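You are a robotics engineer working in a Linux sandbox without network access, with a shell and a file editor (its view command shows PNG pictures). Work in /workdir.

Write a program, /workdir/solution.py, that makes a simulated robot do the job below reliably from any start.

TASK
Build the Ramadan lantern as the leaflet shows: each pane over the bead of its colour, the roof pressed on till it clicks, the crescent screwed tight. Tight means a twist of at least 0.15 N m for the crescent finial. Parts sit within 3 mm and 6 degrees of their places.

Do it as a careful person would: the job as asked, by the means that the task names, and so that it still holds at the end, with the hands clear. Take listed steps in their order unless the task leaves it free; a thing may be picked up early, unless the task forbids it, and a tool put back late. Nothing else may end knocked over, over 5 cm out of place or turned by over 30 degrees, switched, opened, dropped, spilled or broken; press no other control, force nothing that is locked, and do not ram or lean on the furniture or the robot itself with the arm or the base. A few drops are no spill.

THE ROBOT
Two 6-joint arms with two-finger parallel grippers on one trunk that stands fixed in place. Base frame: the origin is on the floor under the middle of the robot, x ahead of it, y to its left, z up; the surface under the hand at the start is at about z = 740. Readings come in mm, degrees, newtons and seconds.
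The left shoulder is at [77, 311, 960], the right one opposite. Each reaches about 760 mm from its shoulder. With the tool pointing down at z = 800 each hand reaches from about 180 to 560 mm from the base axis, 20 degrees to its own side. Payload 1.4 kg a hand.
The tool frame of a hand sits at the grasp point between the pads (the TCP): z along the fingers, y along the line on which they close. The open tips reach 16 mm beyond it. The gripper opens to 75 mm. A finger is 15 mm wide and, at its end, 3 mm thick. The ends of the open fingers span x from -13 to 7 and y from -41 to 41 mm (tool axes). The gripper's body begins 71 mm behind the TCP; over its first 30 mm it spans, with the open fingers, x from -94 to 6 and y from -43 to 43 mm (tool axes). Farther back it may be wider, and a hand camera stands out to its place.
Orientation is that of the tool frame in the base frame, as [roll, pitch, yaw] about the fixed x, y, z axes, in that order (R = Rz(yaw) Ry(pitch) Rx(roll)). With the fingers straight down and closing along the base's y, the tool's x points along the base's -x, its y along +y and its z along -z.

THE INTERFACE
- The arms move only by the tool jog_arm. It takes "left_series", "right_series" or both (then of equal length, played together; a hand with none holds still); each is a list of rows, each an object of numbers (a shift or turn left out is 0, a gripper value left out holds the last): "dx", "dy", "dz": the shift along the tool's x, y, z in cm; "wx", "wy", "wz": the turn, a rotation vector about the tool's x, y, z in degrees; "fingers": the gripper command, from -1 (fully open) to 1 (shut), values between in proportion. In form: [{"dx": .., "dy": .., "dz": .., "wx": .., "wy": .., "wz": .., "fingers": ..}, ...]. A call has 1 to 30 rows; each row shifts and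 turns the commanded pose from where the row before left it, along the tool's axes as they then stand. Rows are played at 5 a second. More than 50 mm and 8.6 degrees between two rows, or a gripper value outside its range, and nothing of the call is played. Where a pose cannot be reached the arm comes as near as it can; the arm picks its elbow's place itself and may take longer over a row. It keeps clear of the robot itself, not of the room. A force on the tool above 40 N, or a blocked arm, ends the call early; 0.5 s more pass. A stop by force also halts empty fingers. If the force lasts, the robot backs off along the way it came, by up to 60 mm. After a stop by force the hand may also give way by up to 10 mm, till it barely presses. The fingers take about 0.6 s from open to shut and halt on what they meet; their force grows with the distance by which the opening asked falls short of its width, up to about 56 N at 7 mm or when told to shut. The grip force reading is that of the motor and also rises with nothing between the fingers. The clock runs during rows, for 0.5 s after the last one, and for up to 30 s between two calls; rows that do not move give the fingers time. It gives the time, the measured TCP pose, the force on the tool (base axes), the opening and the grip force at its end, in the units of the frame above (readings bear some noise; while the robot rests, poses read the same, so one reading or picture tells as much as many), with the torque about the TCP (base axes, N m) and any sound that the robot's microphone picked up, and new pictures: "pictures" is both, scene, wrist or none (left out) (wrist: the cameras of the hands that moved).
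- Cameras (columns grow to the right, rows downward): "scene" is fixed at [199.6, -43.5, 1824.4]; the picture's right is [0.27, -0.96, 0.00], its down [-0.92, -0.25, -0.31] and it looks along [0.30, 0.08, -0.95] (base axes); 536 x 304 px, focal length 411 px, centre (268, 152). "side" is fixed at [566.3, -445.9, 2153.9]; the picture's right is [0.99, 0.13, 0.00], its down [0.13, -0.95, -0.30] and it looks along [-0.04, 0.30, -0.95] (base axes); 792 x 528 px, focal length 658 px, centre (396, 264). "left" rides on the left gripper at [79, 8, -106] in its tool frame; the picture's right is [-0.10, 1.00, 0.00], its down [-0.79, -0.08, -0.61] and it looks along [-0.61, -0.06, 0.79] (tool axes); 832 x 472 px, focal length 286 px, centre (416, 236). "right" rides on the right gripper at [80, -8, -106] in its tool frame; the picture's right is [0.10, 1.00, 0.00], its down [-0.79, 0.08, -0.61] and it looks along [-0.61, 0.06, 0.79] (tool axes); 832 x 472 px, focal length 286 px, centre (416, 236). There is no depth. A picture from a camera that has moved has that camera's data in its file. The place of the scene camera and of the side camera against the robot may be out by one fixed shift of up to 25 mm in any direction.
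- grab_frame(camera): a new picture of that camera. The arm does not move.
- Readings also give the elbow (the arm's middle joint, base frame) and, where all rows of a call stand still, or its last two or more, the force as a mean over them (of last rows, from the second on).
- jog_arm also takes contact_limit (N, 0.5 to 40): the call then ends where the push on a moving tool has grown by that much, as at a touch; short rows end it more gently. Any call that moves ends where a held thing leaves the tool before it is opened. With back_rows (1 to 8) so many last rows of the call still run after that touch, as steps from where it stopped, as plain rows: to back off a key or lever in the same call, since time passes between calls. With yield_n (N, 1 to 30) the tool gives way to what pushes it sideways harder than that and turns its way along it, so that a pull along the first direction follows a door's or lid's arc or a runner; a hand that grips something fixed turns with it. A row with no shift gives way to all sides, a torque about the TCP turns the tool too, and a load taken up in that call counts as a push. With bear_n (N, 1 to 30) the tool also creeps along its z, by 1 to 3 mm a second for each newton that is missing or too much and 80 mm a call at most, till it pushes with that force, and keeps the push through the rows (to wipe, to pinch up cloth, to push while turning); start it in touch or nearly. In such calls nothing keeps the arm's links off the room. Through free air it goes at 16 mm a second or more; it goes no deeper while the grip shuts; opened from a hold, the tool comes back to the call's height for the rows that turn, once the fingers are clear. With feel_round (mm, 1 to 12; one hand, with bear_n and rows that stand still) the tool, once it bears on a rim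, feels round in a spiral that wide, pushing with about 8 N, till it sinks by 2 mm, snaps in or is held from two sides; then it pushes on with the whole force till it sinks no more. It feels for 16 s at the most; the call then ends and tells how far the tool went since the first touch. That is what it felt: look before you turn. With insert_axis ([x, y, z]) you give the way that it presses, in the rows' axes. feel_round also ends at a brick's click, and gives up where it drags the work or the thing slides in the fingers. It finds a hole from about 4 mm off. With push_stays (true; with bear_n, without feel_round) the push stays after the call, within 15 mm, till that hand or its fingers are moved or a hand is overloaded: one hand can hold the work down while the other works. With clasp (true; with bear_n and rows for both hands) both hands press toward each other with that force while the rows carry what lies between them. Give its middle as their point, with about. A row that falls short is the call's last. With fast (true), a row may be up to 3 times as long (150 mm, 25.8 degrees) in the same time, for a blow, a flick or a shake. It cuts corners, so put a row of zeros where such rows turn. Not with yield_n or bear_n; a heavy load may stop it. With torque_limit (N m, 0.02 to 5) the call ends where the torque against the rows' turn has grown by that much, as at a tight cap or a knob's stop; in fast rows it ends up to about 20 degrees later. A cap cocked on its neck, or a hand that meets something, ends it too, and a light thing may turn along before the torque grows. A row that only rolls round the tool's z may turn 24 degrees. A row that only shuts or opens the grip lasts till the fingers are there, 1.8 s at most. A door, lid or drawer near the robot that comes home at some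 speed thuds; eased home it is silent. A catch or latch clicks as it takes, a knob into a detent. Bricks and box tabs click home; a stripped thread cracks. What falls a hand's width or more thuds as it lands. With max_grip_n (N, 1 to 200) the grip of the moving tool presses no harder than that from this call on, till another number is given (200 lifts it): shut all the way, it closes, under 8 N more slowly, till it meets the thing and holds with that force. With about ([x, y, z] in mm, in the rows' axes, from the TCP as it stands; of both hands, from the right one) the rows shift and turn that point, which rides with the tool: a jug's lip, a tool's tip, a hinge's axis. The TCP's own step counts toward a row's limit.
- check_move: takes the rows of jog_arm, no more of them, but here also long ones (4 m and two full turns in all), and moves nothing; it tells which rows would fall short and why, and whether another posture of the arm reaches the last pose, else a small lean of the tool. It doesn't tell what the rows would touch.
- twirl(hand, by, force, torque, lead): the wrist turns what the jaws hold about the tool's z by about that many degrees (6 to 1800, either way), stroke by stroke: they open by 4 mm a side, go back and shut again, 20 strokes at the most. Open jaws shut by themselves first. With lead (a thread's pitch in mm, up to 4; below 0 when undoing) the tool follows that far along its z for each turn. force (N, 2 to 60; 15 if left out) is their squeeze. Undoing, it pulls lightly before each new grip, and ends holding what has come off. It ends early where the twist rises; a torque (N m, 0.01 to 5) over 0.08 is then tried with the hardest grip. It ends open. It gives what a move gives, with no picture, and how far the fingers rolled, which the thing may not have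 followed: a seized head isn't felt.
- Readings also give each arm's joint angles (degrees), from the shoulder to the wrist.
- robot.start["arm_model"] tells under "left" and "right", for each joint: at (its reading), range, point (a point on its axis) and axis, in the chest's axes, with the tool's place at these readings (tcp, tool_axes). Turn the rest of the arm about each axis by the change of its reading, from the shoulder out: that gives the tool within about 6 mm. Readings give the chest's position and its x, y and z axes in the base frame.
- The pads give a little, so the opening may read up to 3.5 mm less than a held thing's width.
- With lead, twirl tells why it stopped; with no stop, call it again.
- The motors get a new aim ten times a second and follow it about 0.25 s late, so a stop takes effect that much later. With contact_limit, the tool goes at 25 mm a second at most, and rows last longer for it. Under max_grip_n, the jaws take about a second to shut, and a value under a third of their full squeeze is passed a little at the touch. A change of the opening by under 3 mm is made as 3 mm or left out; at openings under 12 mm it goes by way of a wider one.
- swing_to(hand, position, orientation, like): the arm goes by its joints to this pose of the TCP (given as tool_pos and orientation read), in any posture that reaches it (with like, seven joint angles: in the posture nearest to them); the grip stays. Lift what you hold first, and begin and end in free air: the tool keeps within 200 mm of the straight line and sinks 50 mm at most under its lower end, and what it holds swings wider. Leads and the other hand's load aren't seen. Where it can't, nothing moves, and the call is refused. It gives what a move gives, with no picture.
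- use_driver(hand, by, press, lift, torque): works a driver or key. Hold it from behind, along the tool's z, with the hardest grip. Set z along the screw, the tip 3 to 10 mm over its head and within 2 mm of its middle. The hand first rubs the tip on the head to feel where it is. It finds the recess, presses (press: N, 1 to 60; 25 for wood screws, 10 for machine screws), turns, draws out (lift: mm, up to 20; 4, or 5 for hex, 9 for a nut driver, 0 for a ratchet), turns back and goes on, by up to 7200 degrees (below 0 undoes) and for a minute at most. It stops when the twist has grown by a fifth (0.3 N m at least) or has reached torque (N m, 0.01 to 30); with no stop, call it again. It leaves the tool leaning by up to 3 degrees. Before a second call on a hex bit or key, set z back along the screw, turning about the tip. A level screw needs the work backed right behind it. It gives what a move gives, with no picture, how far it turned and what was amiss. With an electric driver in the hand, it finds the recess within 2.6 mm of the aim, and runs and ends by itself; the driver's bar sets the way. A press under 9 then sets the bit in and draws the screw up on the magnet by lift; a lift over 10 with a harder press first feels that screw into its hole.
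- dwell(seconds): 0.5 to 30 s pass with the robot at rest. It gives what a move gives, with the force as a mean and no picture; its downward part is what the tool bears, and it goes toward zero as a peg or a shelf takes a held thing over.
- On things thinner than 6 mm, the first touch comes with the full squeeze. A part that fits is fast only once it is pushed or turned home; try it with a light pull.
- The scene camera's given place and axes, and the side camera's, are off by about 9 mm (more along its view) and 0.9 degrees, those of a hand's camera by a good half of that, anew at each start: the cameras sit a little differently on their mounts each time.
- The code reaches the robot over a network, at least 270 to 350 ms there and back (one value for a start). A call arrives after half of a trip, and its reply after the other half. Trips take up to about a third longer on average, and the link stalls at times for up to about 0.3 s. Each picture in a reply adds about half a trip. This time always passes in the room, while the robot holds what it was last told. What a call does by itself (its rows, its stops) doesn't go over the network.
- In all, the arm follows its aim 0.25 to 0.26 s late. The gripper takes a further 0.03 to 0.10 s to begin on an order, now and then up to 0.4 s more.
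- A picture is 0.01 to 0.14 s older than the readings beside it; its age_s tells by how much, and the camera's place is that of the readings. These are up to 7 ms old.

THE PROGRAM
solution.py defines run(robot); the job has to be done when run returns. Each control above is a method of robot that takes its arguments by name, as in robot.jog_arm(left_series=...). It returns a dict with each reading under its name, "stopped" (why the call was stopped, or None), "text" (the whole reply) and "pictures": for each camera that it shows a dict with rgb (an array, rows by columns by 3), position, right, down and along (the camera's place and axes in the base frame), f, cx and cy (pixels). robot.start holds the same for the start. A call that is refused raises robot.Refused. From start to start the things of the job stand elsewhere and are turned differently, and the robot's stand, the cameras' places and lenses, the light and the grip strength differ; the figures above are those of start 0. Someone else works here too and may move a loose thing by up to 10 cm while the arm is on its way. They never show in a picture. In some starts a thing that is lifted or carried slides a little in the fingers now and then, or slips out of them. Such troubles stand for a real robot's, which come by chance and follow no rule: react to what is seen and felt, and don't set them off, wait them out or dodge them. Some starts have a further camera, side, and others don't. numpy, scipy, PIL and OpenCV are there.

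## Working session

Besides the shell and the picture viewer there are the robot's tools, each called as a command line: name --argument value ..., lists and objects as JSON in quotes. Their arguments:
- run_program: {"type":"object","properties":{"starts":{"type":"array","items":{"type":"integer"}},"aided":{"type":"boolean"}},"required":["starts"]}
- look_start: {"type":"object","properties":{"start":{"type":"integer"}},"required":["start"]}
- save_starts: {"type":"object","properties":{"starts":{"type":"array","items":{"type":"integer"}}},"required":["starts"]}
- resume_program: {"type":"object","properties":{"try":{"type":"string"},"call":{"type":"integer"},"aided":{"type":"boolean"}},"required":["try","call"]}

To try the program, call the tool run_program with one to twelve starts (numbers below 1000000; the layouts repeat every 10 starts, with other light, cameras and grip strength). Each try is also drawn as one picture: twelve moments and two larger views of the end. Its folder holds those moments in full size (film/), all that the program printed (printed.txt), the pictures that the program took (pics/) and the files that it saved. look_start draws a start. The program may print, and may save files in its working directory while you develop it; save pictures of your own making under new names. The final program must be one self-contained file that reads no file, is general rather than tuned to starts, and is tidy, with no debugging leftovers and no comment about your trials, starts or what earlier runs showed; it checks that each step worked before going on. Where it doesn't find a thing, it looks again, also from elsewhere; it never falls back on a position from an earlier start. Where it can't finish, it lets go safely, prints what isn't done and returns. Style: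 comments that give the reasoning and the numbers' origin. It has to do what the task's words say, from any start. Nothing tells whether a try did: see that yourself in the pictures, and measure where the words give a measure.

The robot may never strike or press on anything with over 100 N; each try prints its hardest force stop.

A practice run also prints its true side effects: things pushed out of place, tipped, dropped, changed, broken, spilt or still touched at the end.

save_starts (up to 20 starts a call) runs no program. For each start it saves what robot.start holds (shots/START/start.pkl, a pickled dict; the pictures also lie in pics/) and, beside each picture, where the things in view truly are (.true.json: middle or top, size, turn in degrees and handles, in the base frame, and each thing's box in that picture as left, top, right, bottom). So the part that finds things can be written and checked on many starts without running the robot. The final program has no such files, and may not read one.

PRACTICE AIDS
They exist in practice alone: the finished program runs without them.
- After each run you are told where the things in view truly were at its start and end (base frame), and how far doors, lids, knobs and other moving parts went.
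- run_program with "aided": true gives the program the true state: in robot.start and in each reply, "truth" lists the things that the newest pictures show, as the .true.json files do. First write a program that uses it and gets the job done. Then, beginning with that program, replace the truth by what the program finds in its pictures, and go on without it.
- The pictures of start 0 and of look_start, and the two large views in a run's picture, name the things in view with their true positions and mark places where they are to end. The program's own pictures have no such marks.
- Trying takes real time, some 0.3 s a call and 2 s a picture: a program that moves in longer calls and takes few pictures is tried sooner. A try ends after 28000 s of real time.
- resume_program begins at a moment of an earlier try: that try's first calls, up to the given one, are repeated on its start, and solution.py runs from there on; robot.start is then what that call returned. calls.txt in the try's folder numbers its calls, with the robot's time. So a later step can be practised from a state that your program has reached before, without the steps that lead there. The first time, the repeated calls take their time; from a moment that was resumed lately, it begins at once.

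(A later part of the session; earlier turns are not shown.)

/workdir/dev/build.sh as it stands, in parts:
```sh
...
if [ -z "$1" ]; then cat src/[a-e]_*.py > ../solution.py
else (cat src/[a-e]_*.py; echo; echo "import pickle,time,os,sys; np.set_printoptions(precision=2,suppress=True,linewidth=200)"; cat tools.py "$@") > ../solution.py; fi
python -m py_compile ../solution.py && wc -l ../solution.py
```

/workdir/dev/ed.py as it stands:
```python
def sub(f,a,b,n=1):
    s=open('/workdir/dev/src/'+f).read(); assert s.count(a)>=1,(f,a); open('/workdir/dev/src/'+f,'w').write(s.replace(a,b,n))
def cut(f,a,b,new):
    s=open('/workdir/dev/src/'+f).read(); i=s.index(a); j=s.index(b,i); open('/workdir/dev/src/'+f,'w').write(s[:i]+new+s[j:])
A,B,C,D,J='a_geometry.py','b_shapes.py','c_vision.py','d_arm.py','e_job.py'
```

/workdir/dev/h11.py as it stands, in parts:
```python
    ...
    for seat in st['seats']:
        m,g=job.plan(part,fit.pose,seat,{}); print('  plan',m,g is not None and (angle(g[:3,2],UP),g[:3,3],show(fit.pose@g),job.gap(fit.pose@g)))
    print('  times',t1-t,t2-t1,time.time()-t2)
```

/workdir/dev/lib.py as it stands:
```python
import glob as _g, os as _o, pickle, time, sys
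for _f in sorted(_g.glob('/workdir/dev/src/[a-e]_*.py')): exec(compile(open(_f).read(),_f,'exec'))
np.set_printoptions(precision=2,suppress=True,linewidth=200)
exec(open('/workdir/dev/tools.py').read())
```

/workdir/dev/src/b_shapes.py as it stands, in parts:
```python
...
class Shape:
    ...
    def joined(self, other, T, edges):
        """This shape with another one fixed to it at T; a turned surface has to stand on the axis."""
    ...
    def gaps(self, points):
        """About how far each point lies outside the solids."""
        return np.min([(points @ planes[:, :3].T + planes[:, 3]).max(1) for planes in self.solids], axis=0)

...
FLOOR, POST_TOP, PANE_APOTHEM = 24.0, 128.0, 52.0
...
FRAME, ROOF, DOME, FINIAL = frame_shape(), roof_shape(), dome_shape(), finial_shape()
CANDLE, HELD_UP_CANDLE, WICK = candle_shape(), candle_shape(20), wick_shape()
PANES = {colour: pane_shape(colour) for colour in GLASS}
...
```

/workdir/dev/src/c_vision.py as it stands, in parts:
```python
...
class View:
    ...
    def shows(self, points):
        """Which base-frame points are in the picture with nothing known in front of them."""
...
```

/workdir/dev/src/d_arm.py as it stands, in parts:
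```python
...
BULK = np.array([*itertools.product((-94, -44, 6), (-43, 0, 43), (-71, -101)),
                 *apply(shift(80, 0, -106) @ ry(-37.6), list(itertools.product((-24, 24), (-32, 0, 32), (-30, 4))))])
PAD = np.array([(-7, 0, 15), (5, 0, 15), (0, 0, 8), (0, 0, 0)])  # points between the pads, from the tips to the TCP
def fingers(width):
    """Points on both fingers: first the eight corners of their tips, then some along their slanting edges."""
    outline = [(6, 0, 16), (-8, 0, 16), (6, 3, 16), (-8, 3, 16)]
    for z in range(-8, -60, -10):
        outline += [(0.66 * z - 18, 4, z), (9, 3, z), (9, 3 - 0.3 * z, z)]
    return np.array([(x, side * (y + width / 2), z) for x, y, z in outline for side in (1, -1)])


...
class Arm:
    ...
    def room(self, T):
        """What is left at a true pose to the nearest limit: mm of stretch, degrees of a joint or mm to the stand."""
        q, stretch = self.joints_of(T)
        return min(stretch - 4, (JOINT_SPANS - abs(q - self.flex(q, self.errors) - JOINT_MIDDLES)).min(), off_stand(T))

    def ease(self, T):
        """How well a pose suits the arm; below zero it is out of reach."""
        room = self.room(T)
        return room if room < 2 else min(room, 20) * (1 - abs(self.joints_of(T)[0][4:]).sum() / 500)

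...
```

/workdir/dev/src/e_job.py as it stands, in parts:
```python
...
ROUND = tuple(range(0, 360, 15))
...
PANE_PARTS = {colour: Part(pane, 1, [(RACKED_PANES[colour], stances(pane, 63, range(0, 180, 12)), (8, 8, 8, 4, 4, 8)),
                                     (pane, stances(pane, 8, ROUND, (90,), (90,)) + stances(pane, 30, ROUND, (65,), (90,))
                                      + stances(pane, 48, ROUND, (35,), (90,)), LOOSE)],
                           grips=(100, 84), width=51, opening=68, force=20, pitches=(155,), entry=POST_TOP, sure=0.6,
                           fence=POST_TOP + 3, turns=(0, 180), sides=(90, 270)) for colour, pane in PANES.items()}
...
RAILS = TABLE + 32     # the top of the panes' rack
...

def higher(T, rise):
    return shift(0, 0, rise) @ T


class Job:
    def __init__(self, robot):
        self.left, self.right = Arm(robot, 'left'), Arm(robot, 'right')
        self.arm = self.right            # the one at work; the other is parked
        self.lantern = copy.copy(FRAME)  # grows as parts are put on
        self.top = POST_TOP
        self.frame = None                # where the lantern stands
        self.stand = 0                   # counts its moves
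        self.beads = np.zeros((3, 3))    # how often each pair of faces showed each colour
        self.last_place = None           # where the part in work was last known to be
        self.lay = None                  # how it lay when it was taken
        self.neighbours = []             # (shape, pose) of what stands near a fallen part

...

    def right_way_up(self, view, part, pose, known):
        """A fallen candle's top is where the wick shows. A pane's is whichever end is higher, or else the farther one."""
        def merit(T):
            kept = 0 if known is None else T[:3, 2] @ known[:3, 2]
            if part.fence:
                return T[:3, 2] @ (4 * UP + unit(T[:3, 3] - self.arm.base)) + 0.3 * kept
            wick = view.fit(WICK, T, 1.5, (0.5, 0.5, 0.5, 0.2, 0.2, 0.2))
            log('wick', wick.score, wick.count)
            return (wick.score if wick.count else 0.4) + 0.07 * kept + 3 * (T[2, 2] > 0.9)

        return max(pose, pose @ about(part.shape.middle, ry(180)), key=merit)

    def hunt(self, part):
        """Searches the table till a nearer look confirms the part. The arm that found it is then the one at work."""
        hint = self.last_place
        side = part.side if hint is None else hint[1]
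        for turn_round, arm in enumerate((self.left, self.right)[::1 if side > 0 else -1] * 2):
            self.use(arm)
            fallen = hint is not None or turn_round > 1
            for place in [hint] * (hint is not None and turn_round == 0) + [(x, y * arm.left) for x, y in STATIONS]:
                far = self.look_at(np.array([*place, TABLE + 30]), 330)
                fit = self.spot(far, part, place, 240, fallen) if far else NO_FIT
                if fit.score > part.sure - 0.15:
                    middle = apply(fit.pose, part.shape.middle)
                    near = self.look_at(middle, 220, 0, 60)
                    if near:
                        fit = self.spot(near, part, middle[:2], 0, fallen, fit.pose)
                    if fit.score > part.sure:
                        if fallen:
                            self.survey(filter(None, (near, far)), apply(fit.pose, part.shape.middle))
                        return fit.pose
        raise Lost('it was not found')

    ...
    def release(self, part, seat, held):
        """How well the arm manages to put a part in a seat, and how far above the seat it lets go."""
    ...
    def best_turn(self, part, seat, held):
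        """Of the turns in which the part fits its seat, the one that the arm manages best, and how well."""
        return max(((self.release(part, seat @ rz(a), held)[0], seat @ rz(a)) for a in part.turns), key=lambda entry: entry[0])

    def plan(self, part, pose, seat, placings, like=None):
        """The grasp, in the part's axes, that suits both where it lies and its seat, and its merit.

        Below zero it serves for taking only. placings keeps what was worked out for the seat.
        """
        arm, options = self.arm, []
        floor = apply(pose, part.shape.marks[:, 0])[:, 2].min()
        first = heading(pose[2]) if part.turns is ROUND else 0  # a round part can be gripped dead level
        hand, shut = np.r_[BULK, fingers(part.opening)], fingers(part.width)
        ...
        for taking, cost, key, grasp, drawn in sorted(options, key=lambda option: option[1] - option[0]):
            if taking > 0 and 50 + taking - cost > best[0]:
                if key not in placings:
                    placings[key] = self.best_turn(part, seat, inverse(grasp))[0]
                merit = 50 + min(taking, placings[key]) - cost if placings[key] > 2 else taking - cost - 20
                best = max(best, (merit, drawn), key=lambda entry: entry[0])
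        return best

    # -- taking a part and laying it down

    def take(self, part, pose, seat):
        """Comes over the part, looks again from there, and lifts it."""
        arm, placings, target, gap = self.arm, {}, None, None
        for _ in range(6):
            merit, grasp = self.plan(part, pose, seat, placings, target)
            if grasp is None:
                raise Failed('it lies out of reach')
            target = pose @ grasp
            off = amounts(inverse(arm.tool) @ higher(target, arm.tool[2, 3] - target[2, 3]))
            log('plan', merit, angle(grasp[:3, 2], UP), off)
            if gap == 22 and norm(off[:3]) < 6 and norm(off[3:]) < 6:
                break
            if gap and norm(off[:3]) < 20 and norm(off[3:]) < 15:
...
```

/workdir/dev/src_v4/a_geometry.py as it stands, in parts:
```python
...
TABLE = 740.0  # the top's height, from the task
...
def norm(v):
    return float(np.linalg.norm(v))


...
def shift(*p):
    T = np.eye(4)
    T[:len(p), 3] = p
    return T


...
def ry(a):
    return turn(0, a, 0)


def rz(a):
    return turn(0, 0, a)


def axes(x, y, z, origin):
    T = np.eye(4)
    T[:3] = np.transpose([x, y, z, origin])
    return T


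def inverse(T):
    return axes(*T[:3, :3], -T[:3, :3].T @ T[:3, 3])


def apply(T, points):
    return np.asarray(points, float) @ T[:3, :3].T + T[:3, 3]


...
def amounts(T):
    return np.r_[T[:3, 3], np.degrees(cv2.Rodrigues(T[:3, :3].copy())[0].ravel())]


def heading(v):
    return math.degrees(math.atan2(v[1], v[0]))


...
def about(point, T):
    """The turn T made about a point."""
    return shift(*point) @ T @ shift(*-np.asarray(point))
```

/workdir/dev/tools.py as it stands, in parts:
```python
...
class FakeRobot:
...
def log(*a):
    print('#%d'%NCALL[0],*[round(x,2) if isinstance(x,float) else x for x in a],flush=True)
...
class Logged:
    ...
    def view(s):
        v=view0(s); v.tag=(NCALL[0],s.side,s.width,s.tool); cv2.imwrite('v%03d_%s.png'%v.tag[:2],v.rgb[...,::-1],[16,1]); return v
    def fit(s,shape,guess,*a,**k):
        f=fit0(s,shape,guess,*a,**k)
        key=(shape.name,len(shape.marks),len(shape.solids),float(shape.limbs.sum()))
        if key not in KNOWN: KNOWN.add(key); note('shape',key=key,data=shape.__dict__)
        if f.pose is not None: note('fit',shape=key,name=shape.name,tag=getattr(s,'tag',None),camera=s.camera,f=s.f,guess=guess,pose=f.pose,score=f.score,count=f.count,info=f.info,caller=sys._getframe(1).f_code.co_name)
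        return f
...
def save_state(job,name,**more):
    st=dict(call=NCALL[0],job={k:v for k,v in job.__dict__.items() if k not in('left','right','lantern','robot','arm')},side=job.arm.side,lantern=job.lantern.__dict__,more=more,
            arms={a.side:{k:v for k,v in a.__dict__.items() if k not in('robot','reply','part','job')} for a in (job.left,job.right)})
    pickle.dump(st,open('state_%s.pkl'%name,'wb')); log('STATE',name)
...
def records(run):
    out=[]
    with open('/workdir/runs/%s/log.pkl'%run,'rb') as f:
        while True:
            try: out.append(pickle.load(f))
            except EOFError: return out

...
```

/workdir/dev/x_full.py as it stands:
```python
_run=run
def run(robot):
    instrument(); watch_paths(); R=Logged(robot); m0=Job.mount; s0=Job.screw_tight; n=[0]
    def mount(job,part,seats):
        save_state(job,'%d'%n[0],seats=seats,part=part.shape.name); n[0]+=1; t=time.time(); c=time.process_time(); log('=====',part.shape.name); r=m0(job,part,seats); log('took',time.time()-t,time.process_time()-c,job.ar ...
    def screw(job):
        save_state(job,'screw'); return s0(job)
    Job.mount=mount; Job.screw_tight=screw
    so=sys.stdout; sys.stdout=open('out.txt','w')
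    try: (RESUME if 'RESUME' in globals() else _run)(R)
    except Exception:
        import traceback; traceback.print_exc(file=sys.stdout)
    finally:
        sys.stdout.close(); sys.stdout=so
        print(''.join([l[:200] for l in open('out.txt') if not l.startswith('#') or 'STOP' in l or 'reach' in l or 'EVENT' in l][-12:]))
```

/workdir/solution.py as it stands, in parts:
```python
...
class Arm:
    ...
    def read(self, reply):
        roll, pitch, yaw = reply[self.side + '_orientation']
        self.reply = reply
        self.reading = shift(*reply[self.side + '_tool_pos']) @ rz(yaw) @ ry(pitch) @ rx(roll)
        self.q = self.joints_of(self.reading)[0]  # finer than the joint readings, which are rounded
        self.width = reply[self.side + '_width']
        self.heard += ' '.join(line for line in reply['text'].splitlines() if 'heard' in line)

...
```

```bash
cd /workdir/dev; python - <<'E'
from ed import *
cut(J,"    def plan(self, part, pose, seat","    # -- taking a part",'''    def grasps(self, part, pose, like):
        """The grasps that the arm can make on a part where it lies: their ease and cost, and the grasp in its axes."""
        arm, hand, shut = self.arm, np.r_[BULK, fingers(part.opening)], fingers(part.width)
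        floor = apply(pose, part.shape.marks[:, 0])[:, 2].min()
        first = heading(pose[2]) if part.turns is ROUND else 0  # a round part can be gripped dead level
        for grip, side, pitch in itertools.product(part.grips, part.sides, range(50, 311, 5)):
            grasp = shift(0, 0, grip) @ rz(first + side) @ ry(pitch)
            T = pose @ grasp
            if T[2, 2] > -0.6:
                continue
            # The tips reach 16 beyond the TCP, so on a low part the hand stays back.
            back = max(0, (floor + (0 if part.fence else 1.5) - apply(T, shut)[:, 2].min()) / -T[2, 2])
            T, grasp = T @ shift(0, 0, -back), grasp @ shift(0, 0, -back)
            if apply(T, BULK)[:, 2].min() < max(RAILS + 4, T[2, 3] + 10) or arm.room(T) < 2:
                continue
            if part.shape.gaps(apply(grasp, PAD)).min() > 2.5 or part.shape.gaps(apply(grasp, np.r_[BULK, shut[8:]])).min() < 0:
                continue
            gap = min(self.gap(higher(T, rise), hand) for rise in (0, 45, 90))
            cost = 0.15 * min(abs(pitch - best) for best in part.pitches) + 0.4 * back + 4 * part.grips.index(grip)
            cost += 0.6 * max(0, 18 - gap)  # things seen from another posture may be a centimetre off
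            if like is not None:
                cost += 0.1 * min(30, norm(amounts(inverse(like) @ T)[3:]))
            if gap > 6:
                yield min(arm.ease(T), arm.ease(higher(T, 45))), cost, (grip, side % part.turns[1], pitch), grasp, pose

    def plan(self, part, pose, seat, placings, like=None):
        """The merit of the grasp that best suits both where a part lies and its seat, that grasp, and the part's pose.

        Below zero it serves for taking only. placings keeps what was worked out for the seat.
        """
        options, best = list(self.grasps(part, pose, like)), (-np.inf, None, pose)
        if part.fence and pose[2, 2] < 0.5:  # either end of a lying pane may become its top
            options += self.grasps(part, end_over(part, pose), like)
        for taking, cost, key, grasp, pose in sorted(options, key=lambda option: option[1] - option[0]):
            if taking > 0 and 50 + taking - cost > best[0]:
                if key not in placings:
                    placings[key] = self.best_turn(part, seat, inverse(grasp))[0]
                merit = 50 + min(taking, placings[key]) - cost if placings[key] > 2 else taking - cost - 20
                best = max(best, (merit, grasp, pose), key=lambda entry: entry[0])
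        return best

''')
sub(J,"merit, grasp = self.plan(part, pose, seat, placings, target)","merit, grasp, pose = self.plan(part, pose, seat, placings, target)")
sub(J,'''def higher(T, rise):
    return shift(0, 0, rise) @ T
''','''def higher(T, rise):
    return shift(0, 0, rise) @ T


def end_over(part, pose):
    return pose @ about(part.shape.middle, ry(180))
''')
cut(J,"    def right_way_up(","    def hunt(",'''    def right_way_up(self, view, part, pose, known):
        """A pane's top is whichever end is higher; a fallen candle's is where the wick shows."""
        def merit(T):
            if part.fence or abs(T[2, 2]) > 0.9:
                return T[2, 2]
            wick = view.fit(WICK, T, 1.5, (0.5, 0.5, 0.5, 0.2, 0.2, 0.2))
            log('wick', wick.score, wick.count)
            return (wick.score if wick.count else 0.4) + (0 if known is None else 0.15 * T[:3, 2] @ known[:3, 2])

        return max(pose, end_over(part, pose), key=merit)

''')
E
cat > g4.py <<'E'
from lib import *
R=records('027_start120'); rep=[r for r in R if r['kind']=='call'][-1]['rep']
job=Job(FakeRobot(rep)); part=PANE_PARTS['red']
job.lantern=FRAME.joined(CANDLE,shift(0,0,FLOOR),False)
for k in range(6): job.lantern=job.lantern.joined(PANES['red'],rz(60*k)@shift(0,PANE_APOTHEM,FLOOR),False)
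for fr in (shift(312,10,TABLE)@rz(38),shift(290,25,TABLE)@rz(50)):
  job.frame=fr
  for arm in (job.left,):
    job.arm=arm
    for pitch,back in ((110,14),(115,13),(120,12),(125,11),(130,10),(140,0),(150,0),(155,0),(160,0),(205,0),(235,11),(245,13)):
        held=inverse(shift(0,0,100)@rz(90)@ry(pitch)@shift(0,0,-back)); row=[]
        for f in range(6):
            m,T=job.best_turn(part,rz(60*f)@shift(0,PANE_APOTHEM,FLOOR),held); row.append((round(m),round(job.release(part,T,held)[1])))
        print(' ',arm.side,pitch,row)
E
python g4.py; sed -i 's/m,g=job.plan(part,fit.pose,seat,{}); /m,g,P=job.plan(part,fit.pose,seat,{}); fit=fit._replace(pose=P); /' h11.py; python h11.py | grep -E "plan|times"
```

```text
  left 110 [(1, 77), (-68, 13), (13, 13), (13, 13), (13, 13), (5, 13)]
  left 115 [(1, 78), (-63, 14), (14, 14), (14, 14), (14, 14), (8, 14)]
  left 120 [(1, 78), (-53, 14), (15, 14), (19, 14), (16, 14), (10, 14)]
  left 125 [(1, 79), (-44, 79), (15, 15), (20, 15), (16, 15), (11, 15)]
  left 130 [(6, 63), (-38, 15), (16, 15), (20, 15), (16, 15), (12, 15)]
  left 140 [(4, 23), (-8, 71), (13, 23), (13, 23), (13, 23), (8, 23)]
  left 150 [(8, 24), (8, 56), (13, 24), (13, 24), (13, 24), (8, 24)]
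  left 155 [(10, 24), (9, 40), (12, 24), (12, 24), (12, 24), (10, 24)]
  left 160 [(11, 24), (11, 24), (12, 24), (12, 24), (12, 24), (11, 24)]
  left 205 [(-29, 25), (14, 41), (5, 25), (-59, 25), (1, 73), (13, 25)]
  left 235 [(-57, 16), (-24, 64), (8, 32), (-60, 16), (1, 64), (14, 16)]
  left 245 [(-59, 28), (-34, 76), (7, 60), (-60, 28), (-2, 28), (12, 28)]
  left 110 [(-55, 13), (-43, 13), (13, 13), (10, 13), (9, 13), (13, 13)]
  left 115 [(-55, 14), (-37, 14), (14, 14), (14, 14), (9, 14), (15, 14)]
  left 120 [(-46, 78), (-32, 14), (16, 14), (19, 14), (10, 14), (14, 14)]
  left 125 [(-32, 79), (-26, 15), (16, 15), (19, 15), (13, 15), (13, 15)]
  left 130 [(-34, 63), (-21, 15), (17, 15), (19, 15), (13, 15), (12, 15)]
  left 140 [(2, 71), (-10, 23), (13, 23), (13, 23), (13, 23), (8, 23)]
  left 150 [(10, 56), (6, 72), (13, 24), (13, 24), (13, 24), (8, 24)]
  left 155 [(4, 24), (7, 56), (12, 24), (12, 24), (12, 24), (10, 24)]
  left 160 [(11, 24), (9, 40), (12, 24), (12, 24), (12, 24), (11, 24)]
  left 205 [(-20, 25), (10, 57), (-7, 25), (-51, 25), (12, 25), (9, 25)]
  left 235 [(-46, 16), (-21, 16), (-8, 16), (-53, 16), (12, 32), (14, 16)]
  left 245 [(-49, 28), (-29, 28), (-13, 28), (-55, 28), (8, 60), (14, 28)]
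  plan 30.294331637709032 (115.0, array([ 0.  , 15.92, 91.42]), '[434.7 210.8 759.9 | yaw 176.6 tilt 147.8]', np.float64(38.41382027095909))
  plan 39.57932584555009 (115.0, array([ 0.  , 15.92, 91.42]), '[434.7 210.8 759.9 | yaw 176.6 tilt 147.8]', np.float64(38.41382027095909))
  times 2.7262179851531982 3.9180493354797363 0.31047987937927246
  plan -22.068067446434167 (69.99999999999999, array([-4.55, -2.25, 74.15]), '[291.5 249.8 740.0 | yaw 179.8 tilt 179.8]', np.float64(49.61894724831305))
  times 2.1913180351257324 3.38850736618042 0.2194685935974121
  plan -28.75915709533195 (90.00000000000001, array([-9.57, -4.16, 76.  ]), '[304.7 120.0 758.3 | yaw -131.2 tilt 163.8]', np.float64(9.874970503172996))
  times 2.4273605346679688 3.2731926441192627 0.4646484851837158
  plan 36.77156076545394 (120.00000000000004, array([ 0.  , 14.79, 92.54]), '[328.5 177.2 758.9 | yaw 120.9 tilt 146.7]', np.float64(34.00753735687371))
  plan 37.77440632612594 (120.00000000000004, array([ 0.  , 14.79, 92.54]), '[328.5 177.2 758.9 | yaw 120.9 tilt 146.7]', np.float64(34.00753735687371))
  times 2.6033058166503906 4.4621171951293945 0.46950793266296387
```

```bash
cd /workdir/dev; python - <<'E'
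from ed import *
sub(J,"""        side = part.side if hint is None else hint[1]
""","""        side = part.side if hint is None else hint[1]
        if hint is not None:
            self.astray_parts.add(part)
""")
sub(J,"fallen = hint is not None or turn_round > 1","fallen = part in self.astray_parts or turn_round > 1")
sub(J,"        self.lay = None   ","        self.astray_parts = set()        # the kinds of which one may have fallen\n        self.lay = None   ")
s=open('src/e_job.py').read().replace('self.astray_parts = set()       ','self.spilt = set()              ').replace('astray_parts','spilt'); open('src/e_job.py','w').write(s)
s=open('tools.py').read()
s=s.replace("not in('left','right','lantern','robot','arm')}","not in('left','right','lantern','robot','arm','spilt','neighbours')}")
open('tools.py','w').write(s)
E
./build.sh x_full.py; python -m pyflakes ../solution.py 2>/dev/null | head
```

```text
1853 ../solution.py
```

run_program --starts '[140,141,142,143,144,145,146,147,148,149,134,150]' --aided true

```text
start 140: the program ran to its end; ended at 776 s after 336 calls; force stops 0; side effects: none; picture: runs/032_start140/film.png
truly, at the start (base frame, mm): lantern frame middle [550.0, 26.0, 804.0], turned -114.0 degrees; tall wax candle middle [460.0, 317.0, 795.0], turned -82.0 degrees; red pane middle [524.0, 326.0, 803.0], turned -82.0 degrees; green pane middle [513.0, 402.0, 803.0], turned -82.0 degrees; blue pane middle [535.0, 251.0, 803.0], turned -82.0 degrees; red pane middle [585.0, 412.0, 803.0], turned -82.0 degrees; green pane middle [607.0, 262.0, 803.0], turned -82.0 degrees; blue pane middle [596.0, 337.0, 803.0], turned -82.0 degrees; copper dome middle [562.0, -397.0, 773.0], turned 117.0 degrees; lantern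 roof middle [512.0, -251.0, 808.0], turned -111.0 degrees; crescent finial middle [427.0, -448.0, 749.0], turned 22.0 degrees; roof board middle [493.0, -281.0, 746.0], turned -77.0 degrees; pane board middle [529.0, 327.0, 756.0], turned -82.0 degrees
truly, at the end (base frame, mm): lantern frame middle [321.0, 16.0, 804.0], turned -133.0 degrees; tall wax candle middle [320.0, 16.0, 807.0], turned -108.0 degrees; red pane middle [283.0, 52.0, 815.0], turned -133.0 degrees; green pane middle [271.0, 2.0, 815.0], turned -73.0 degrees; blue pane middle [309.0, -34.0, 815.0], turned 167.0 degrees; red pane middle [359.0, -20.0, 815.0], turned -133.0 degrees; green pane middle [370.0, 31.0, 815.0], turned -73.0 degrees; blue pane middle [332.0, 67.0, 815.0], turned 167.0 degrees; copper dome middle [562.0, -397.0, 773.0], turned 117.0 degrees; lantern roof middle [321.0, 16.0, 916.0], turned -73.0 degrees; crescent finial middle [427.0, -448.0, 749.0], turned 22.0 degrees; roof board middle [493.0, -281.0, 746.0], turned -77.0 degrees; pane board middle [529.0, 327.0, 756.0], turned -82.0 degrees
roof: the lantern frame was not found; trying again
Stopped at the roof: it was not found. Not done: roof, dome, crescent, screwing.

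start 141: the program ran to its end; ended at 1085 s after 527 calls; force stops 0; side effects: none; picture: runs/032_start141/film.png
truly, at the start (base frame, mm): lantern frame middle [557.0, 27.0, 804.0], turned 81.0 degrees; tall wax candle middle [405.0, 374.0, 795.0], turned -91.0 degrees; red pane middle [470.0, 373.0, 803.0], turned -91.0 degrees; green pane middle [471.0, 449.0, 803.0], turned -91.0 degrees; blue pane middle [469.0, 297.0, 803.0], turned -91.0 degrees; red pane middle [544.0, 448.0, 803.0], turned -91.0 degrees; green pane middle [542.0, 296.0, 803.0], turned -91.0 degrees; blue pane middle [543.0, 372.0, 803.0], turned -91.0 degrees; copper dome middle [504.0, -382.0, 768.0], turned 42.0 degrees; lantern roof middle [492.0, -185.0, 808.0], turned -87.0 degrees; crescent finial middle [432.0, -379.0, 756.0], turned 8.0 degrees; roof board middle [495.0, -237.0, 746.0], turned -87.0 degrees; pane board middle [475.0, 373.0, 756.0], turned -91.0 degrees
truly, at the end (base frame, mm): lantern frame middle [250.0, -6.0, 804.0], turned 128.0 degrees; red pane middle [209.0, -37.0, 815.0], turned -52.0 degrees; green pane middle [258.0, -58.0, 815.0], turned -172.0 degrees; blue pane middle [202.0, 14.0, 815.0], turned -112.0 degrees; red pane middle [291.0, 26.0, 815.0], turned -52.0 degrees; green pane middle [243.0, 46.0, 815.0], turned -172.0 degrees; blue pane middle [298.0, -25.0, 815.0], turned -112.0 degrees; copper dome middle [504.0, -382.0, 768.0], turned 42.0 degrees; lantern roof middle [250.0, -6.0, 916.0], turned 8.0 degrees; crescent finial middle [432.0, -379.0, 756.0], turned 8.0 degrees; pane board middle [475.0, 373.0, 756.0], turned -91.0 degrees; roof board middle [495.0, -237.0, 746.0], turned -87.0 degrees
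bringing the frame near: the lantern is not where it was; trying again
bringing the frame near: the lantern is not where it was; trying again
bringing the frame near: the lantern is not where it was; trying again
bringing the frame near: the lantern is not where it was; trying again
bringing the frame near: the lantern is not where it was; trying again
bringing the frame near: the lantern is not where it was; trying again
bringing the frame near: the lantern is not where it was; trying again
bringing the frame near: the lantern is not where it was; trying again
blue pane: it would not go in; trying again
roof: it would not go in; trying again
roof: it is not in its place; trying again
Stopped at the roof: it was not found. Not done: roof, dome, crescent, screwing.

start 142: the program ran to its end; ended at 960 s after 390 calls; force stops 0; side effects: none; picture: runs/032_start142/film.png
truly, at the start (base frame, mm): lantern frame middle [526.0, -15.0, 804.0], turned 114.0 degrees; tall wax candle middle [459.0, 323.0, 795.0], turned -84.0 degrees; red pane middle [524.0, 330.0, 803.0], turned -84.0 degrees; green pane middle [516.0, 406.0, 803.0], turned -84.0 degrees; blue pane middle [531.0, 255.0, 803.0], turned -84.0 degrees; red pane middle [588.0, 413.0, 803.0], turned -84.0 degrees; green pane middle [604.0, 262.0, 803.0], turned -84.0 degrees; blue pane middle [596.0, 338.0, 803.0], turned -84.0 degrees; copper dome middle [436.0, -422.0, 768.0], turned -24.0 degrees; lantern roof middle [486.0, -247.0, 808.0], turned 139.0 degrees; crescent finial middle [510.0, -383.0, 761.0], turned -16.0 degrees; roof board middle [535.0, -300.0, 746.0], turned -90.0 degrees; pane board middle [529.0, 331.0, 756.0], turned -84.0 degrees
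truly, at the end (base frame, mm): lantern frame middle [322.0, 4.0, 804.0], turned 98.0 degrees; tall wax candle middle [322.0, 4.0, 807.0], turned -152.0 degrees; red pane middle [271.0, -3.0, 815.0], turned -82.0 degrees; green pane middle [303.0, -44.0, 815.0], turned 158.0 degrees; blue pane middle [290.0, 44.0, 815.0], turned -142.0 degrees; red pane middle [373.0, 12.0, 815.0], turned -82.0 degrees; green pane middle [341.0, 53.0, 815.0], turned 158.0 degrees; blue pane middle [355.0, -37.0, 815.0], turned -142.0 degrees; copper dome middle [436.0, -422.0, 768.0], turned -24.0 degrees; lantern roof middle [233.0, 207.0, 770.0], turned -154.0 degrees; crescent finial middle [510.0, -383.0, 761.0], turned -16.0 degrees; pane board middle [528.0, 331.0, 756.0], turned -84.0 degrees; roof board middle [535.0, -300.0, 746.0], turned -90.0 degrees
roof: it is not in its place; trying again
#330 TEXT left hand out of reach, approached as far as the arm can: row 3 (row 3: the arm would meet the robot's body; short by 4.0 mm and 1.0 degrees)
roof: the arm fell short; trying again
#338 TEXT left hand out of reach, approached as far as the arm can: row 3 (row 3: the arm would meet the robot's body; short by 9.0 mm and 2.0 degrees)
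roof: the arm fell short; trying again
#346 TEXT left hand out of reach, approached as far as the arm can: row 3 (row 3: the arm would meet the robot's body; short by 6.0 mm and 1.0 degrees)
roof: the arm fell short; trying again
#354 TEXT left hand out of reach, approached as far as the arm can: row 3 (row 3: the arm would meet the robot's body; short by 10.0 mm and 2.0 degrees)
roof: the arm fell short; trying again
Stopped at the roof: it was not found. Not done: roof, dome, crescent, screwing.

start 143: the program ran to its end; ended at 781 s after 346 calls; force stops 0; side effects: none; picture: runs/032_start143/film.png
truly, at the start (base frame, mm): lantern frame middle [564.0, -31.0, 804.0], turned -11.0 degrees; tall wax candle middle [406.0, 275.0, 795.0], turned -80.0 degrees; red pane middle [470.0, 286.0, 803.0], turned -80.0 degrees; green pane middle [457.0, 361.0, 803.0], turned -80.0 degrees; blue pane middle [483.0, 212.0, 803.0], turned -80.0 degrees; red pane middle [529.0, 374.0, 803.0], turned -80.0 degrees; green pane middle [555.0, 224.0, 803.0], turned -80.0 degrees; blue pane middle [542.0, 299.0, 803.0], turned -80.0 degrees; copper dome middle [515.0, -321.0, 773.0], turned -173.0 degrees; lantern roof middle [401.0, -477.0, 803.0], turned -64.0 degrees; crescent finial middle [378.0, -323.0, 753.0], turned 56.0 degrees; roof board middle [485.0, -346.0, 746.0], turned -84.0 degrees; pane board middle [475.0, 287.0, 756.0], turned -80.0 degrees
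truly, at the end (base frame, mm): lantern frame middle [326.0, 16.0, 804.0], turned -34.0 degrees; tall wax candle middle [326.0, 16.0, 807.0], turned -140.0 degrees; red pane middle [297.0, -28.0, 815.0], turned 147.0 degrees; green pane middle [303.0, 62.0, 815.0], turned -153.0 degrees; blue pane middle [273.0, 19.0, 815.0], turned -94.0 degrees; red pane middle [355.0, 59.0, 815.0], turned 147.0 degrees; green pane middle [350.0, -31.0, 815.0], turned -154.0 degrees; blue pane middle [377.0, 13.0, 815.0], turned -94.0 degrees; copper dome middle [515.0, -321.0, 773.0], turned -173.0 degrees; lantern roof middle [326.0, 16.0, 916.0], turned 27.0 degrees; crescent finial middle [378.0, -323.0, 753.0], turned 56.0 degrees; pane board middle [475.0, 287.0, 756.0], turned -80.0 degrees; roof board middle [485.0, -345.0, 746.0], turned -84.0 degrees
roof: it is not in its place; trying again
Stopped at the roof: it was not found. Not done: roof, dome, crescent, screwing.

start 144: the program ran to its end; ended at 759 s after 334 calls; force stops 0; side effects: none; picture: runs/032_start144/film.png
truly, at the start (base frame, mm): lantern frame middle [516.0, -16.0, 804.0], turned 88.0 degrees; tall wax candle middle [412.0, 324.0, 795.0], turned -85.0 degrees; red pane middle [477.0, 330.0, 803.0], turned -85.0 degrees; green pane middle [470.0, 406.0, 803.0], turned -85.0 degrees; blue pane middle [483.0, 254.0, 803.0], turned -85.0 degrees; red pane middle [543.0, 412.0, 803.0], turned -85.0 degrees; green pane middle [556.0, 261.0, 803.0], turned -85.0 degrees; blue pane middle [549.0, 336.0, 803.0], turned -85.0 degrees; copper dome middle [518.0, -421.0, 773.0], turned -132.0 degrees; lantern roof middle [396.0, -270.0, 808.0], turned -59.0 degrees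; crescent finial middle [384.0, -438.0, 749.0], turned -109.0 degrees; roof board middle [485.0, -300.0, 746.0], turned -90.0 degrees; pane board middle [482.0, 331.0, 756.0], turned -85.0 degrees
truly, at the end (base frame, mm): lantern frame middle [319.0, 10.0, 804.0], turned 98.0 degrees; tall wax candle middle [318.0, 10.0, 807.0], turned -149.0 degrees; red pane middle [267.0, 3.0, 815.0], turned -82.0 degrees; green pane middle [300.0, -38.0, 815.0], turned 158.0 degrees; blue pane middle [287.0, 50.0, 815.0], turned -142.0 degrees; red pane middle [369.0, 17.0, 815.0], turned -82.0 degrees; green pane middle [337.0, 58.0, 815.0], turned 158.0 degrees; blue pane middle [351.0, -31.0, 815.0], turned -142.0 degrees; copper dome middle [518.0, -421.0, 773.0], turned -132.0 degrees; lantern roof middle [263.0, -252.0, 770.0], turned 87.0 degrees; crescent finial middle [384.0, -438.0, 749.0], turned -109.0 degrees; pane board middle [481.0, 331.0, 756.0], turned -85.0 degrees; roof board middle [485.0, -300.0, 746.0], turned -90.0 degrees
bringing the frame near: the lantern is not where it was; trying again
roof: the lantern frame was not found; trying again
Stopped at the roof: it was not found. Not done: roof, dome, crescent, screwing.

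start 145: the program ran to its end; ended at 530 s after 237 calls; force stops 0; side effects: none; picture: runs/032_start145/film.png
truly, at the start (base frame, mm): lantern frame middle [521.0, -134.0, 804.0], turned -140.0 degrees; tall wax candle middle [452.0, 175.0, 795.0], turned -91.0 degrees; red pane middle [517.0, 174.0, 803.0], turned -91.0 degrees; green pane middle [518.0, 250.0, 803.0], turned -91.0 degrees; blue pane middle [516.0, 98.0, 803.0], turned -91.0 degrees; red pane middle [591.0, 249.0, 803.0], turned -91.0 degrees; green pane middle [589.0, 97.0, 803.0], turned -91.0 degrees; blue pane middle [590.0, 173.0, 803.0], turned -91.0 degrees; copper dome middle [596.0, -596.0, 768.0], turned 47.0 degrees; lantern roof middle [465.0, -392.0, 808.0], turned 127.0 degrees; crescent finial middle [426.0, -553.0, 749.0], turned -10.0 degrees; roof board middle [535.0, -450.0, 746.0], turned -90.0 degrees; pane board middle [522.0, 174.0, 756.0], turned -91.0 degrees
truly, at the end (base frame, mm): lantern frame middle [320.0, 14.0, 804.0], turned -142.0 degrees; tall wax candle middle [318.0, 13.0, 808.0], turned -127.0 degrees; red pane middle [288.0, 55.0, 815.0], turned -142.0 degrees; green pane middle [269.0, 6.0, 815.0], turned -81.0 degrees; blue pane middle [516.0, 98.0, 803.0], turned -91.0 degrees; red pane middle [353.0, -26.0, 815.0], turned -141.0 degrees; green pane middle [339.0, 21.0, 812.0], turned -66.0 degrees; blue pane middle [590.0, 173.0, 803.0], turned -91.0 degrees; copper dome middle [596.0, -596.0, 768.0], turned 47.0 degrees; lantern roof middle [465.0, -392.0, 808.0], turned 127.0 degrees; crescent finial middle [426.0, -553.0, 749.0], turned -10.0 degrees; roof board middle [535.0, -450.0, 746.0], turned -90.0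 degrees; pane board middle [522.0, 174.0, 756.0], turned -91.0 degrees
green pane: it is not in its place; trying again
Stopped at the green pane: it was not found. Not done: green pane, blue pane, blue pane, roof, dome, crescent, screwing.

start 146: the program ran to its end; ended at 920 s after 389 calls; force stops 0; side effects: none; picture: runs/032_start146/film.png
truly, at the start (base frame, mm): lantern frame middle [557.0, 13.0, 804.0], turned -72.0 degrees; tall wax candle middle [408.0, 305.0, 795.0], turned -94.0 degrees; red pane middle [473.0, 300.0, 803.0], turned -94.0 degrees; green pane middle [479.0, 376.0, 803.0], turned -94.0 degrees; blue pane middle [467.0, 224.0, 803.0], turned -94.0 degrees; red pane middle [552.0, 370.0, 803.0], turned -94.0 degrees; green pane middle [540.0, 218.0, 803.0], turned -94.0 degrees; blue pane middle [546.0, 294.0, 803.0], turned -94.0 degrees; copper dome middle [530.0, -418.0, 773.0], turned -118.0 degrees; lantern roof middle [393.0, -300.0, 807.0], turned -121.0 degrees; crescent finial middle [415.0, -485.0, 753.0], turned -129.0 degrees; pane board middle [478.0, 299.0, 756.0], turned -94.0 degrees; roof board middle [489.0, -359.0, 746.0], turned -97.0 degrees
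truly, at the end (base frame, mm): lantern frame middle [312.0, 23.0, 804.0], turned -75.0 degrees; tall wax candle middle [312.0, 23.0, 807.0], turned -119.0 degrees; red pane middle [262.0, 10.0, 815.0], turned -75.0 degrees; green pane middle [299.0, -27.0, 815.0], turned 165.0 degrees; blue pane middle [276.0, 60.0, 815.0], turned -135.0 degrees; red pane middle [362.0, 36.0, 815.0], turned -75.0 degrees; green pane middle [325.0, 73.0, 815.0], turned 165.0 degrees; blue pane middle [349.0, -15.0, 815.0], turned -135.0 degrees; copper dome middle [530.0, -418.0, 773.0], turned -118.0 degrees; lantern roof middle [312.0, 23.0, 916.0], turned -76.0 degrees; crescent finial middle [415.0, -485.0, 753.0], turned -129.0 degrees; pane board middle [478.0, 299.0, 756.0], turned -94.0 degrees; roof board middle [489.0, -359.0, 746.0], turned -97.0 degrees
blue pane: it is no longer where it was; trying again
blue pane: it is no longer where it was; trying again
blue pane: it is no longer where it was; trying again
blue pane: it is no longer where it was; trying again
blue pane: it is no longer where it was; trying again
blue pane: it is no longer where it was; trying again
roof: the lantern frame was not found; trying again
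Stopped at the roof: it was not found. Not done: roof, dome, crescent, screwing.

start 147: the program ran to its end; ended at 911 s after 444 calls; force stops 0; side effects: none; picture: runs/032_start147/film.png
truly, at the start (base frame, mm): lantern frame middle [420.0, -155.0, 804.0], turned 116.0 degrees; tall wax candle middle [412.0, 203.0, 795.0], turned -86.0 degrees; red pane middle [477.0, 208.0, 803.0], turned -86.0 degrees; green pane middle [472.0, 284.0, 803.0], turned -86.0 degrees; blue pane middle [483.0, 132.0, 803.0], turned -86.0 degrees; red pane middle [545.0, 289.0, 803.0], turned -86.0 degrees; green pane middle [555.0, 137.0, 803.0], turned -86.0 degrees; blue pane middle [550.0, 213.0, 803.0], turned -86.0 degrees; copper dome middle [504.0, -575.0, 773.0], turned 171.0 degrees; lantern roof middle [505.0, -422.0, 808.0], turned -101.0 degrees; crescent finial middle [410.0, -515.0, 761.0], turned -166.0 degrees; pane board middle [482.0, 208.0, 756.0], turned -86.0 degrees; roof board middle [496.0, -473.0, 746.0], turned -101.0 degrees
truly, at the end (base frame, mm): lantern frame middle [308.0, 39.0, 804.0], turned 125.0 degrees; tall wax candle middle [308.0, 39.0, 807.0], turned -19.0 degrees; red pane middle [265.0, 10.0, 815.0], turned -54.0 degrees; green pane middle [313.0, -12.0, 815.0], turned -175.0 degrees; blue pane middle [355.0, 18.0, 815.0], turned -115.0 degrees; red pane middle [351.0, 69.0, 815.0], turned -54.0 degrees; green pane middle [304.0, 91.0, 815.0], turned -175.0 degrees; blue pane middle [261.0, 61.0, 815.0], turned -115.0 degrees; copper dome middle [504.0, -575.0, 773.0], turned 171.0 degrees; lantern roof middle [308.0, 39.0, 916.0], turned 5.0 degrees; crescent finial middle [410.0, -515.0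, 761.0], turned -166.0 degrees; roof board middle [496.0, -473.0, 746.0], turned -101.0 degrees; pane board middle [482.0, 208.0, 756.0], turned -86.0 degrees
candle: it stuck on its way down; trying again
roof: it is not in its place; trying again
Stopped at the roof: it was not found. Not done: roof, dome, crescent, screwing.

start 148: the program ran to its end; ended at 879 s after 412 calls; force stops 0; side effects: none; picture: runs/032_start148/film.png
truly, at the start (base frame, mm): lantern frame middle [464.0, -145.0, 804.0], turned 147.0 degrees; tall wax candle middle [406.0, 188.0, 795.0], turned -85.0 degrees; red pane middle [471.0, 194.0, 803.0], turned -85.0 degrees; green pane middle [464.0, 269.0, 803.0], turned -85.0 degrees; blue pane middle [478.0, 118.0, 803.0], turned -85.0 degrees; red pane middle [537.0, 276.0, 803.0], turned -85.0 degrees; green pane middle [550.0, 124.0, 803.0], turned -85.0 degrees; blue pane middle [544.0, 200.0, 803.0], turned -85.0 degrees; copper dome middle [549.0, -572.0, 773.0], turned 25.0 degrees; lantern roof middle [436.0, -395.0, 808.0], turned 145.0 degrees; crescent finial middle [576.0, -412.0, 753.0], turned -105.0 degrees; roof board middle [482.0, -452.0, 746.0], turned -95.0 degrees; pane board middle [476.0, 194.0, 756.0], turned -85.0 degrees
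truly, at the end (base frame, mm): lantern frame middle [304.0, 12.0, 804.0], turned 160.0 degrees; tall wax candle middle [303.0, 12.0, 807.0], turned -58.0 degrees; red pane middle [287.0, -37.0, 815.0], turned 160.0 degrees; green pane middle [271.0, 52.0, 815.0], turned -141.0 degrees; blue pane middle [355.0, 21.0, 815.0], turned -80.0 degrees; red pane middle [322.0, 61.0, 815.0], turned 160.0 degrees; green pane middle [337.0, -29.0, 815.0], turned -140.0 degrees; blue pane middle [253.0, 4.0, 815.0], turned -80.0 degrees; copper dome middle [549.0, -572.0, 773.0], turned 25.0 degrees; lantern roof middle [304.0, 12.0, 916.0], turned -140.0 degrees; crescent finial middle [576.0, -412.0, 753.0], turned -105.0 degrees; roof board middle [482.0, -452.0, 746.0], turned -95.0 degrees; pane board middle [476.0, 194.0, 756.0], turned -85.0 degrees
roof: it stuck on its way down; trying again
roof: the lantern frame was not found; trying again
Stopped at the roof: it was not found. Not done: roof, dome, crescent, screwing.

start 149: the program ran to its end; ended at 683 s after 308 calls; force stops 0; side effects: none; picture: runs/032_start149/film.png
truly, at the start (base frame, mm): lantern frame middle [527.0, -68.0, 804.0], turned 47.0 degrees; tall wax candle middle [411.0, 290.0, 795.0], turned -81.0 degrees; red pane middle [476.0, 300.0, 803.0], turned -81.0 degrees; green pane middle [464.0, 375.0, 803.0], turned -81.0 degrees; blue pane middle [488.0, 225.0, 803.0], turned -81.0 degrees; red pane middle [536.0, 387.0, 803.0], turned -81.0 degrees; green pane middle [560.0, 237.0, 803.0], turned -81.0 degrees; blue pane middle [548.0, 312.0, 803.0], turned -81.0 degrees; copper dome middle [508.0, -488.0, 768.0], turned 89.0 degrees; lantern roof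 middle [517.0, -289.0, 808.0], turned -174.0 degrees; crescent finial middle [408.0, -404.0, 757.0], turned -56.0 degrees; pane board middle [481.0, 301.0, 756.0], turned -81.0 degrees; roof board middle [501.0, -339.0, 746.0], turned -94.0 degrees
truly, at the end (base frame, mm): lantern frame middle [314.0, 7.0, 804.0], turned 38.0 degrees; tall wax candle middle [314.0, 7.0, 807.0], turned 174.0 degrees; red pane middle [281.0, 47.0, 815.0], turned -142.0 degrees; green pane middle [262.0, -1.0, 815.0], turned -82.0 degrees; blue pane middle [329.0, 225.0, 742.0], turned -40.0 degrees; red pane middle [346.0, -34.0, 815.0], turned -142.0 degrees; green pane middle [365.0, 14.0, 815.0], turned -82.0 degrees; blue pane middle [548.0, 312.0, 803.0], turned -81.0 degrees; copper dome middle [508.0, -488.0, 768.0], turned 89.0 degrees; lantern roof middle [517.0, -289.0, 808.0], turned -174.0 degrees; crescent finial middle [408.0, -404.0, 757.0], turned -56.0 degrees; pane board middle [481.0, 301.0, 756.0], turned -81.0 degrees; roof board middle [501.0, -339.0, 746.0], turned -94.0 degrees
#220 STOP stopped in row 19 (left hand): the held thing left the tool; the commanded pose is now the measured one
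blue pane: stopped in row 19 (left hand): the held thing left the tool; the commanded pose is now the measured one; trying again
blue pane: the lantern is not where it was; trying again
blue pane: the lantern is not where it was; trying again
blue pane: the lantern is not where it was; trying again
blue pane: the lantern is not where it was; trying again
blue pane: the lantern is not where it was; trying again
blue pane: the lantern is not where it was; trying again
blue pane: the lantern is not where it was; trying again
blue pane: the lantern is not where it was; trying again
blue pane: the lantern is not where it was; trying again
Stopped at the blue pane: it could not be put in its place. Not done: blue pane, blue pane, roof, dome, crescent, screwing.

start 134: the program ran to its end; ended at 764 s after 332 calls; force stops 0; side effects: none; picture: runs/032_start134/film.png
truly, at the start (base frame, mm): lantern frame middle [516.0, -16.0, 804.0], turned 88.0 degrees; tall wax candle middle [412.0, 324.0, 795.0], turned -85.0 degrees; red pane middle [477.0, 330.0, 803.0], turned -85.0 degrees; green pane middle [470.0, 406.0, 803.0], turned -85.0 degrees; blue pane middle [483.0, 254.0, 803.0], turned -85.0 degrees; red pane middle [543.0, 412.0, 803.0], turned -85.0 degrees; green pane middle [556.0, 261.0, 803.0], turned -85.0 degrees; blue pane middle [549.0, 336.0, 803.0], turned -85.0 degrees; copper dome middle [518.0, -421.0, 773.0], turned -132.0 degrees; lantern roof middle [396.0, -270.0, 808.0], turned -59.0 degrees; crescent finial middle [384.0, -438.0, 749.0], turned -109.0 degrees; roof board middle [485.0, -300.0, 746.0], turned -90.0 degrees; pane board middle [482.0, 331.0, 756.0], turned -85.0 degrees
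truly, at the end (base frame, mm): lantern frame middle [321.0, 18.0, 804.0], turned 105.0 degrees; tall wax candle middle [320.0, 18.0, 807.0], turned -143.0 degrees; red pane middle [271.0, 4.0, 815.0], turned -75.0 degrees; green pane middle [307.0, -33.0, 815.0], turned 165.0 degrees; blue pane middle [284.0, 54.0, 815.0], turned -135.0 degrees; red pane middle [370.0, 30.0, 815.0], turned -75.0 degrees; green pane middle [334.0, 67.0, 815.0], turned 165.0 degrees; blue pane middle [358.0, -19.0, 815.0], turned -135.0 degrees; copper dome middle [518.0, -421.0, 773.0], turned -132.0 degrees; lantern roof middle [325.0, 5.0, 921.0], turned -15.0 degrees; crescent finial middle [384.0, -438.0, 749.0], turned -109.0 degrees; roof board middle [485.0, -300.0, 746.0], turned -90.0 degrees; pane board middle [481.0, 331.0, 756.0], turned -85.0 degrees
roof: the lantern frame was not found; trying again
Stopped at the roof: it was not found. Not done: roof, dome, crescent, screwing.

start 150: the program ran to its end; ended at 789 s after 337 calls; force stops 0; side effects: none; picture: runs/032_start150/film.png
truly, at the start (base frame, mm): lantern frame middle [550.0, 26.0, 804.0], turned -114.0 degrees; tall wax candle middle [460.0, 317.0, 795.0], turned -82.0 degrees; red pane middle [524.0, 326.0, 803.0], turned -82.0 degrees; green pane middle [513.0, 402.0, 803.0], turned -82.0 degrees; blue pane middle [535.0, 251.0, 803.0], turned -82.0 degrees; red pane middle [585.0, 412.0, 803.0], turned -82.0 degrees; green pane middle [607.0, 262.0, 803.0], turned -82.0 degrees; blue pane middle [596.0, 337.0, 803.0], turned -82.0 degrees; copper dome middle [562.0, -397.0, 773.0], turned 117.0 degrees; lantern roof middle [512.0, -251.0, 808.0], turned -111.0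 degrees; crescent finial middle [427.0, -448.0, 749.0], turned 22.0 degrees; pane board middle [529.0, 327.0, 756.0], turned -82.0 degrees; roof board middle [493.0, -281.0, 746.0], turned -77.0 degrees
truly, at the end (base frame, mm): lantern frame middle [318.0, 8.0, 804.0], turned -140.0 degrees; tall wax candle middle [318.0, 8.0, 807.0], turned -134.0 degrees; red pane middle [285.0, 47.0, 815.0], turned -140.0 degrees; green pane middle [267.0, -1.0, 815.0], turned -80.0 degrees; blue pane middle [300.0, -40.0, 815.0], turned 160.0 degrees; red pane middle [352.0, -33.0, 815.0], turned -140.0 degrees; green pane middle [370.0, 17.0, 815.0], turned -80.0 degrees; blue pane middle [336.0, 57.0, 815.0], turned 161.0 degrees; copper dome middle [562.0, -397.0, 773.0], turned 117.0 degrees; lantern roof middle [318.0, 8.0, 916.0], turned -81.0 degrees; crescent finial middle [427.0, -448.0, 749.0], turned 22.0 degrees; roof board middle [493.0, -281.0, 746.0], turned -77.0 degrees; pane board middle [529.0, 327.0, 756.0], turned -82.0 degrees
roof: the lantern frame was not found; trying again
Stopped at the roof: it was not found. Not done: roof, dome, crescent, screwing.
```

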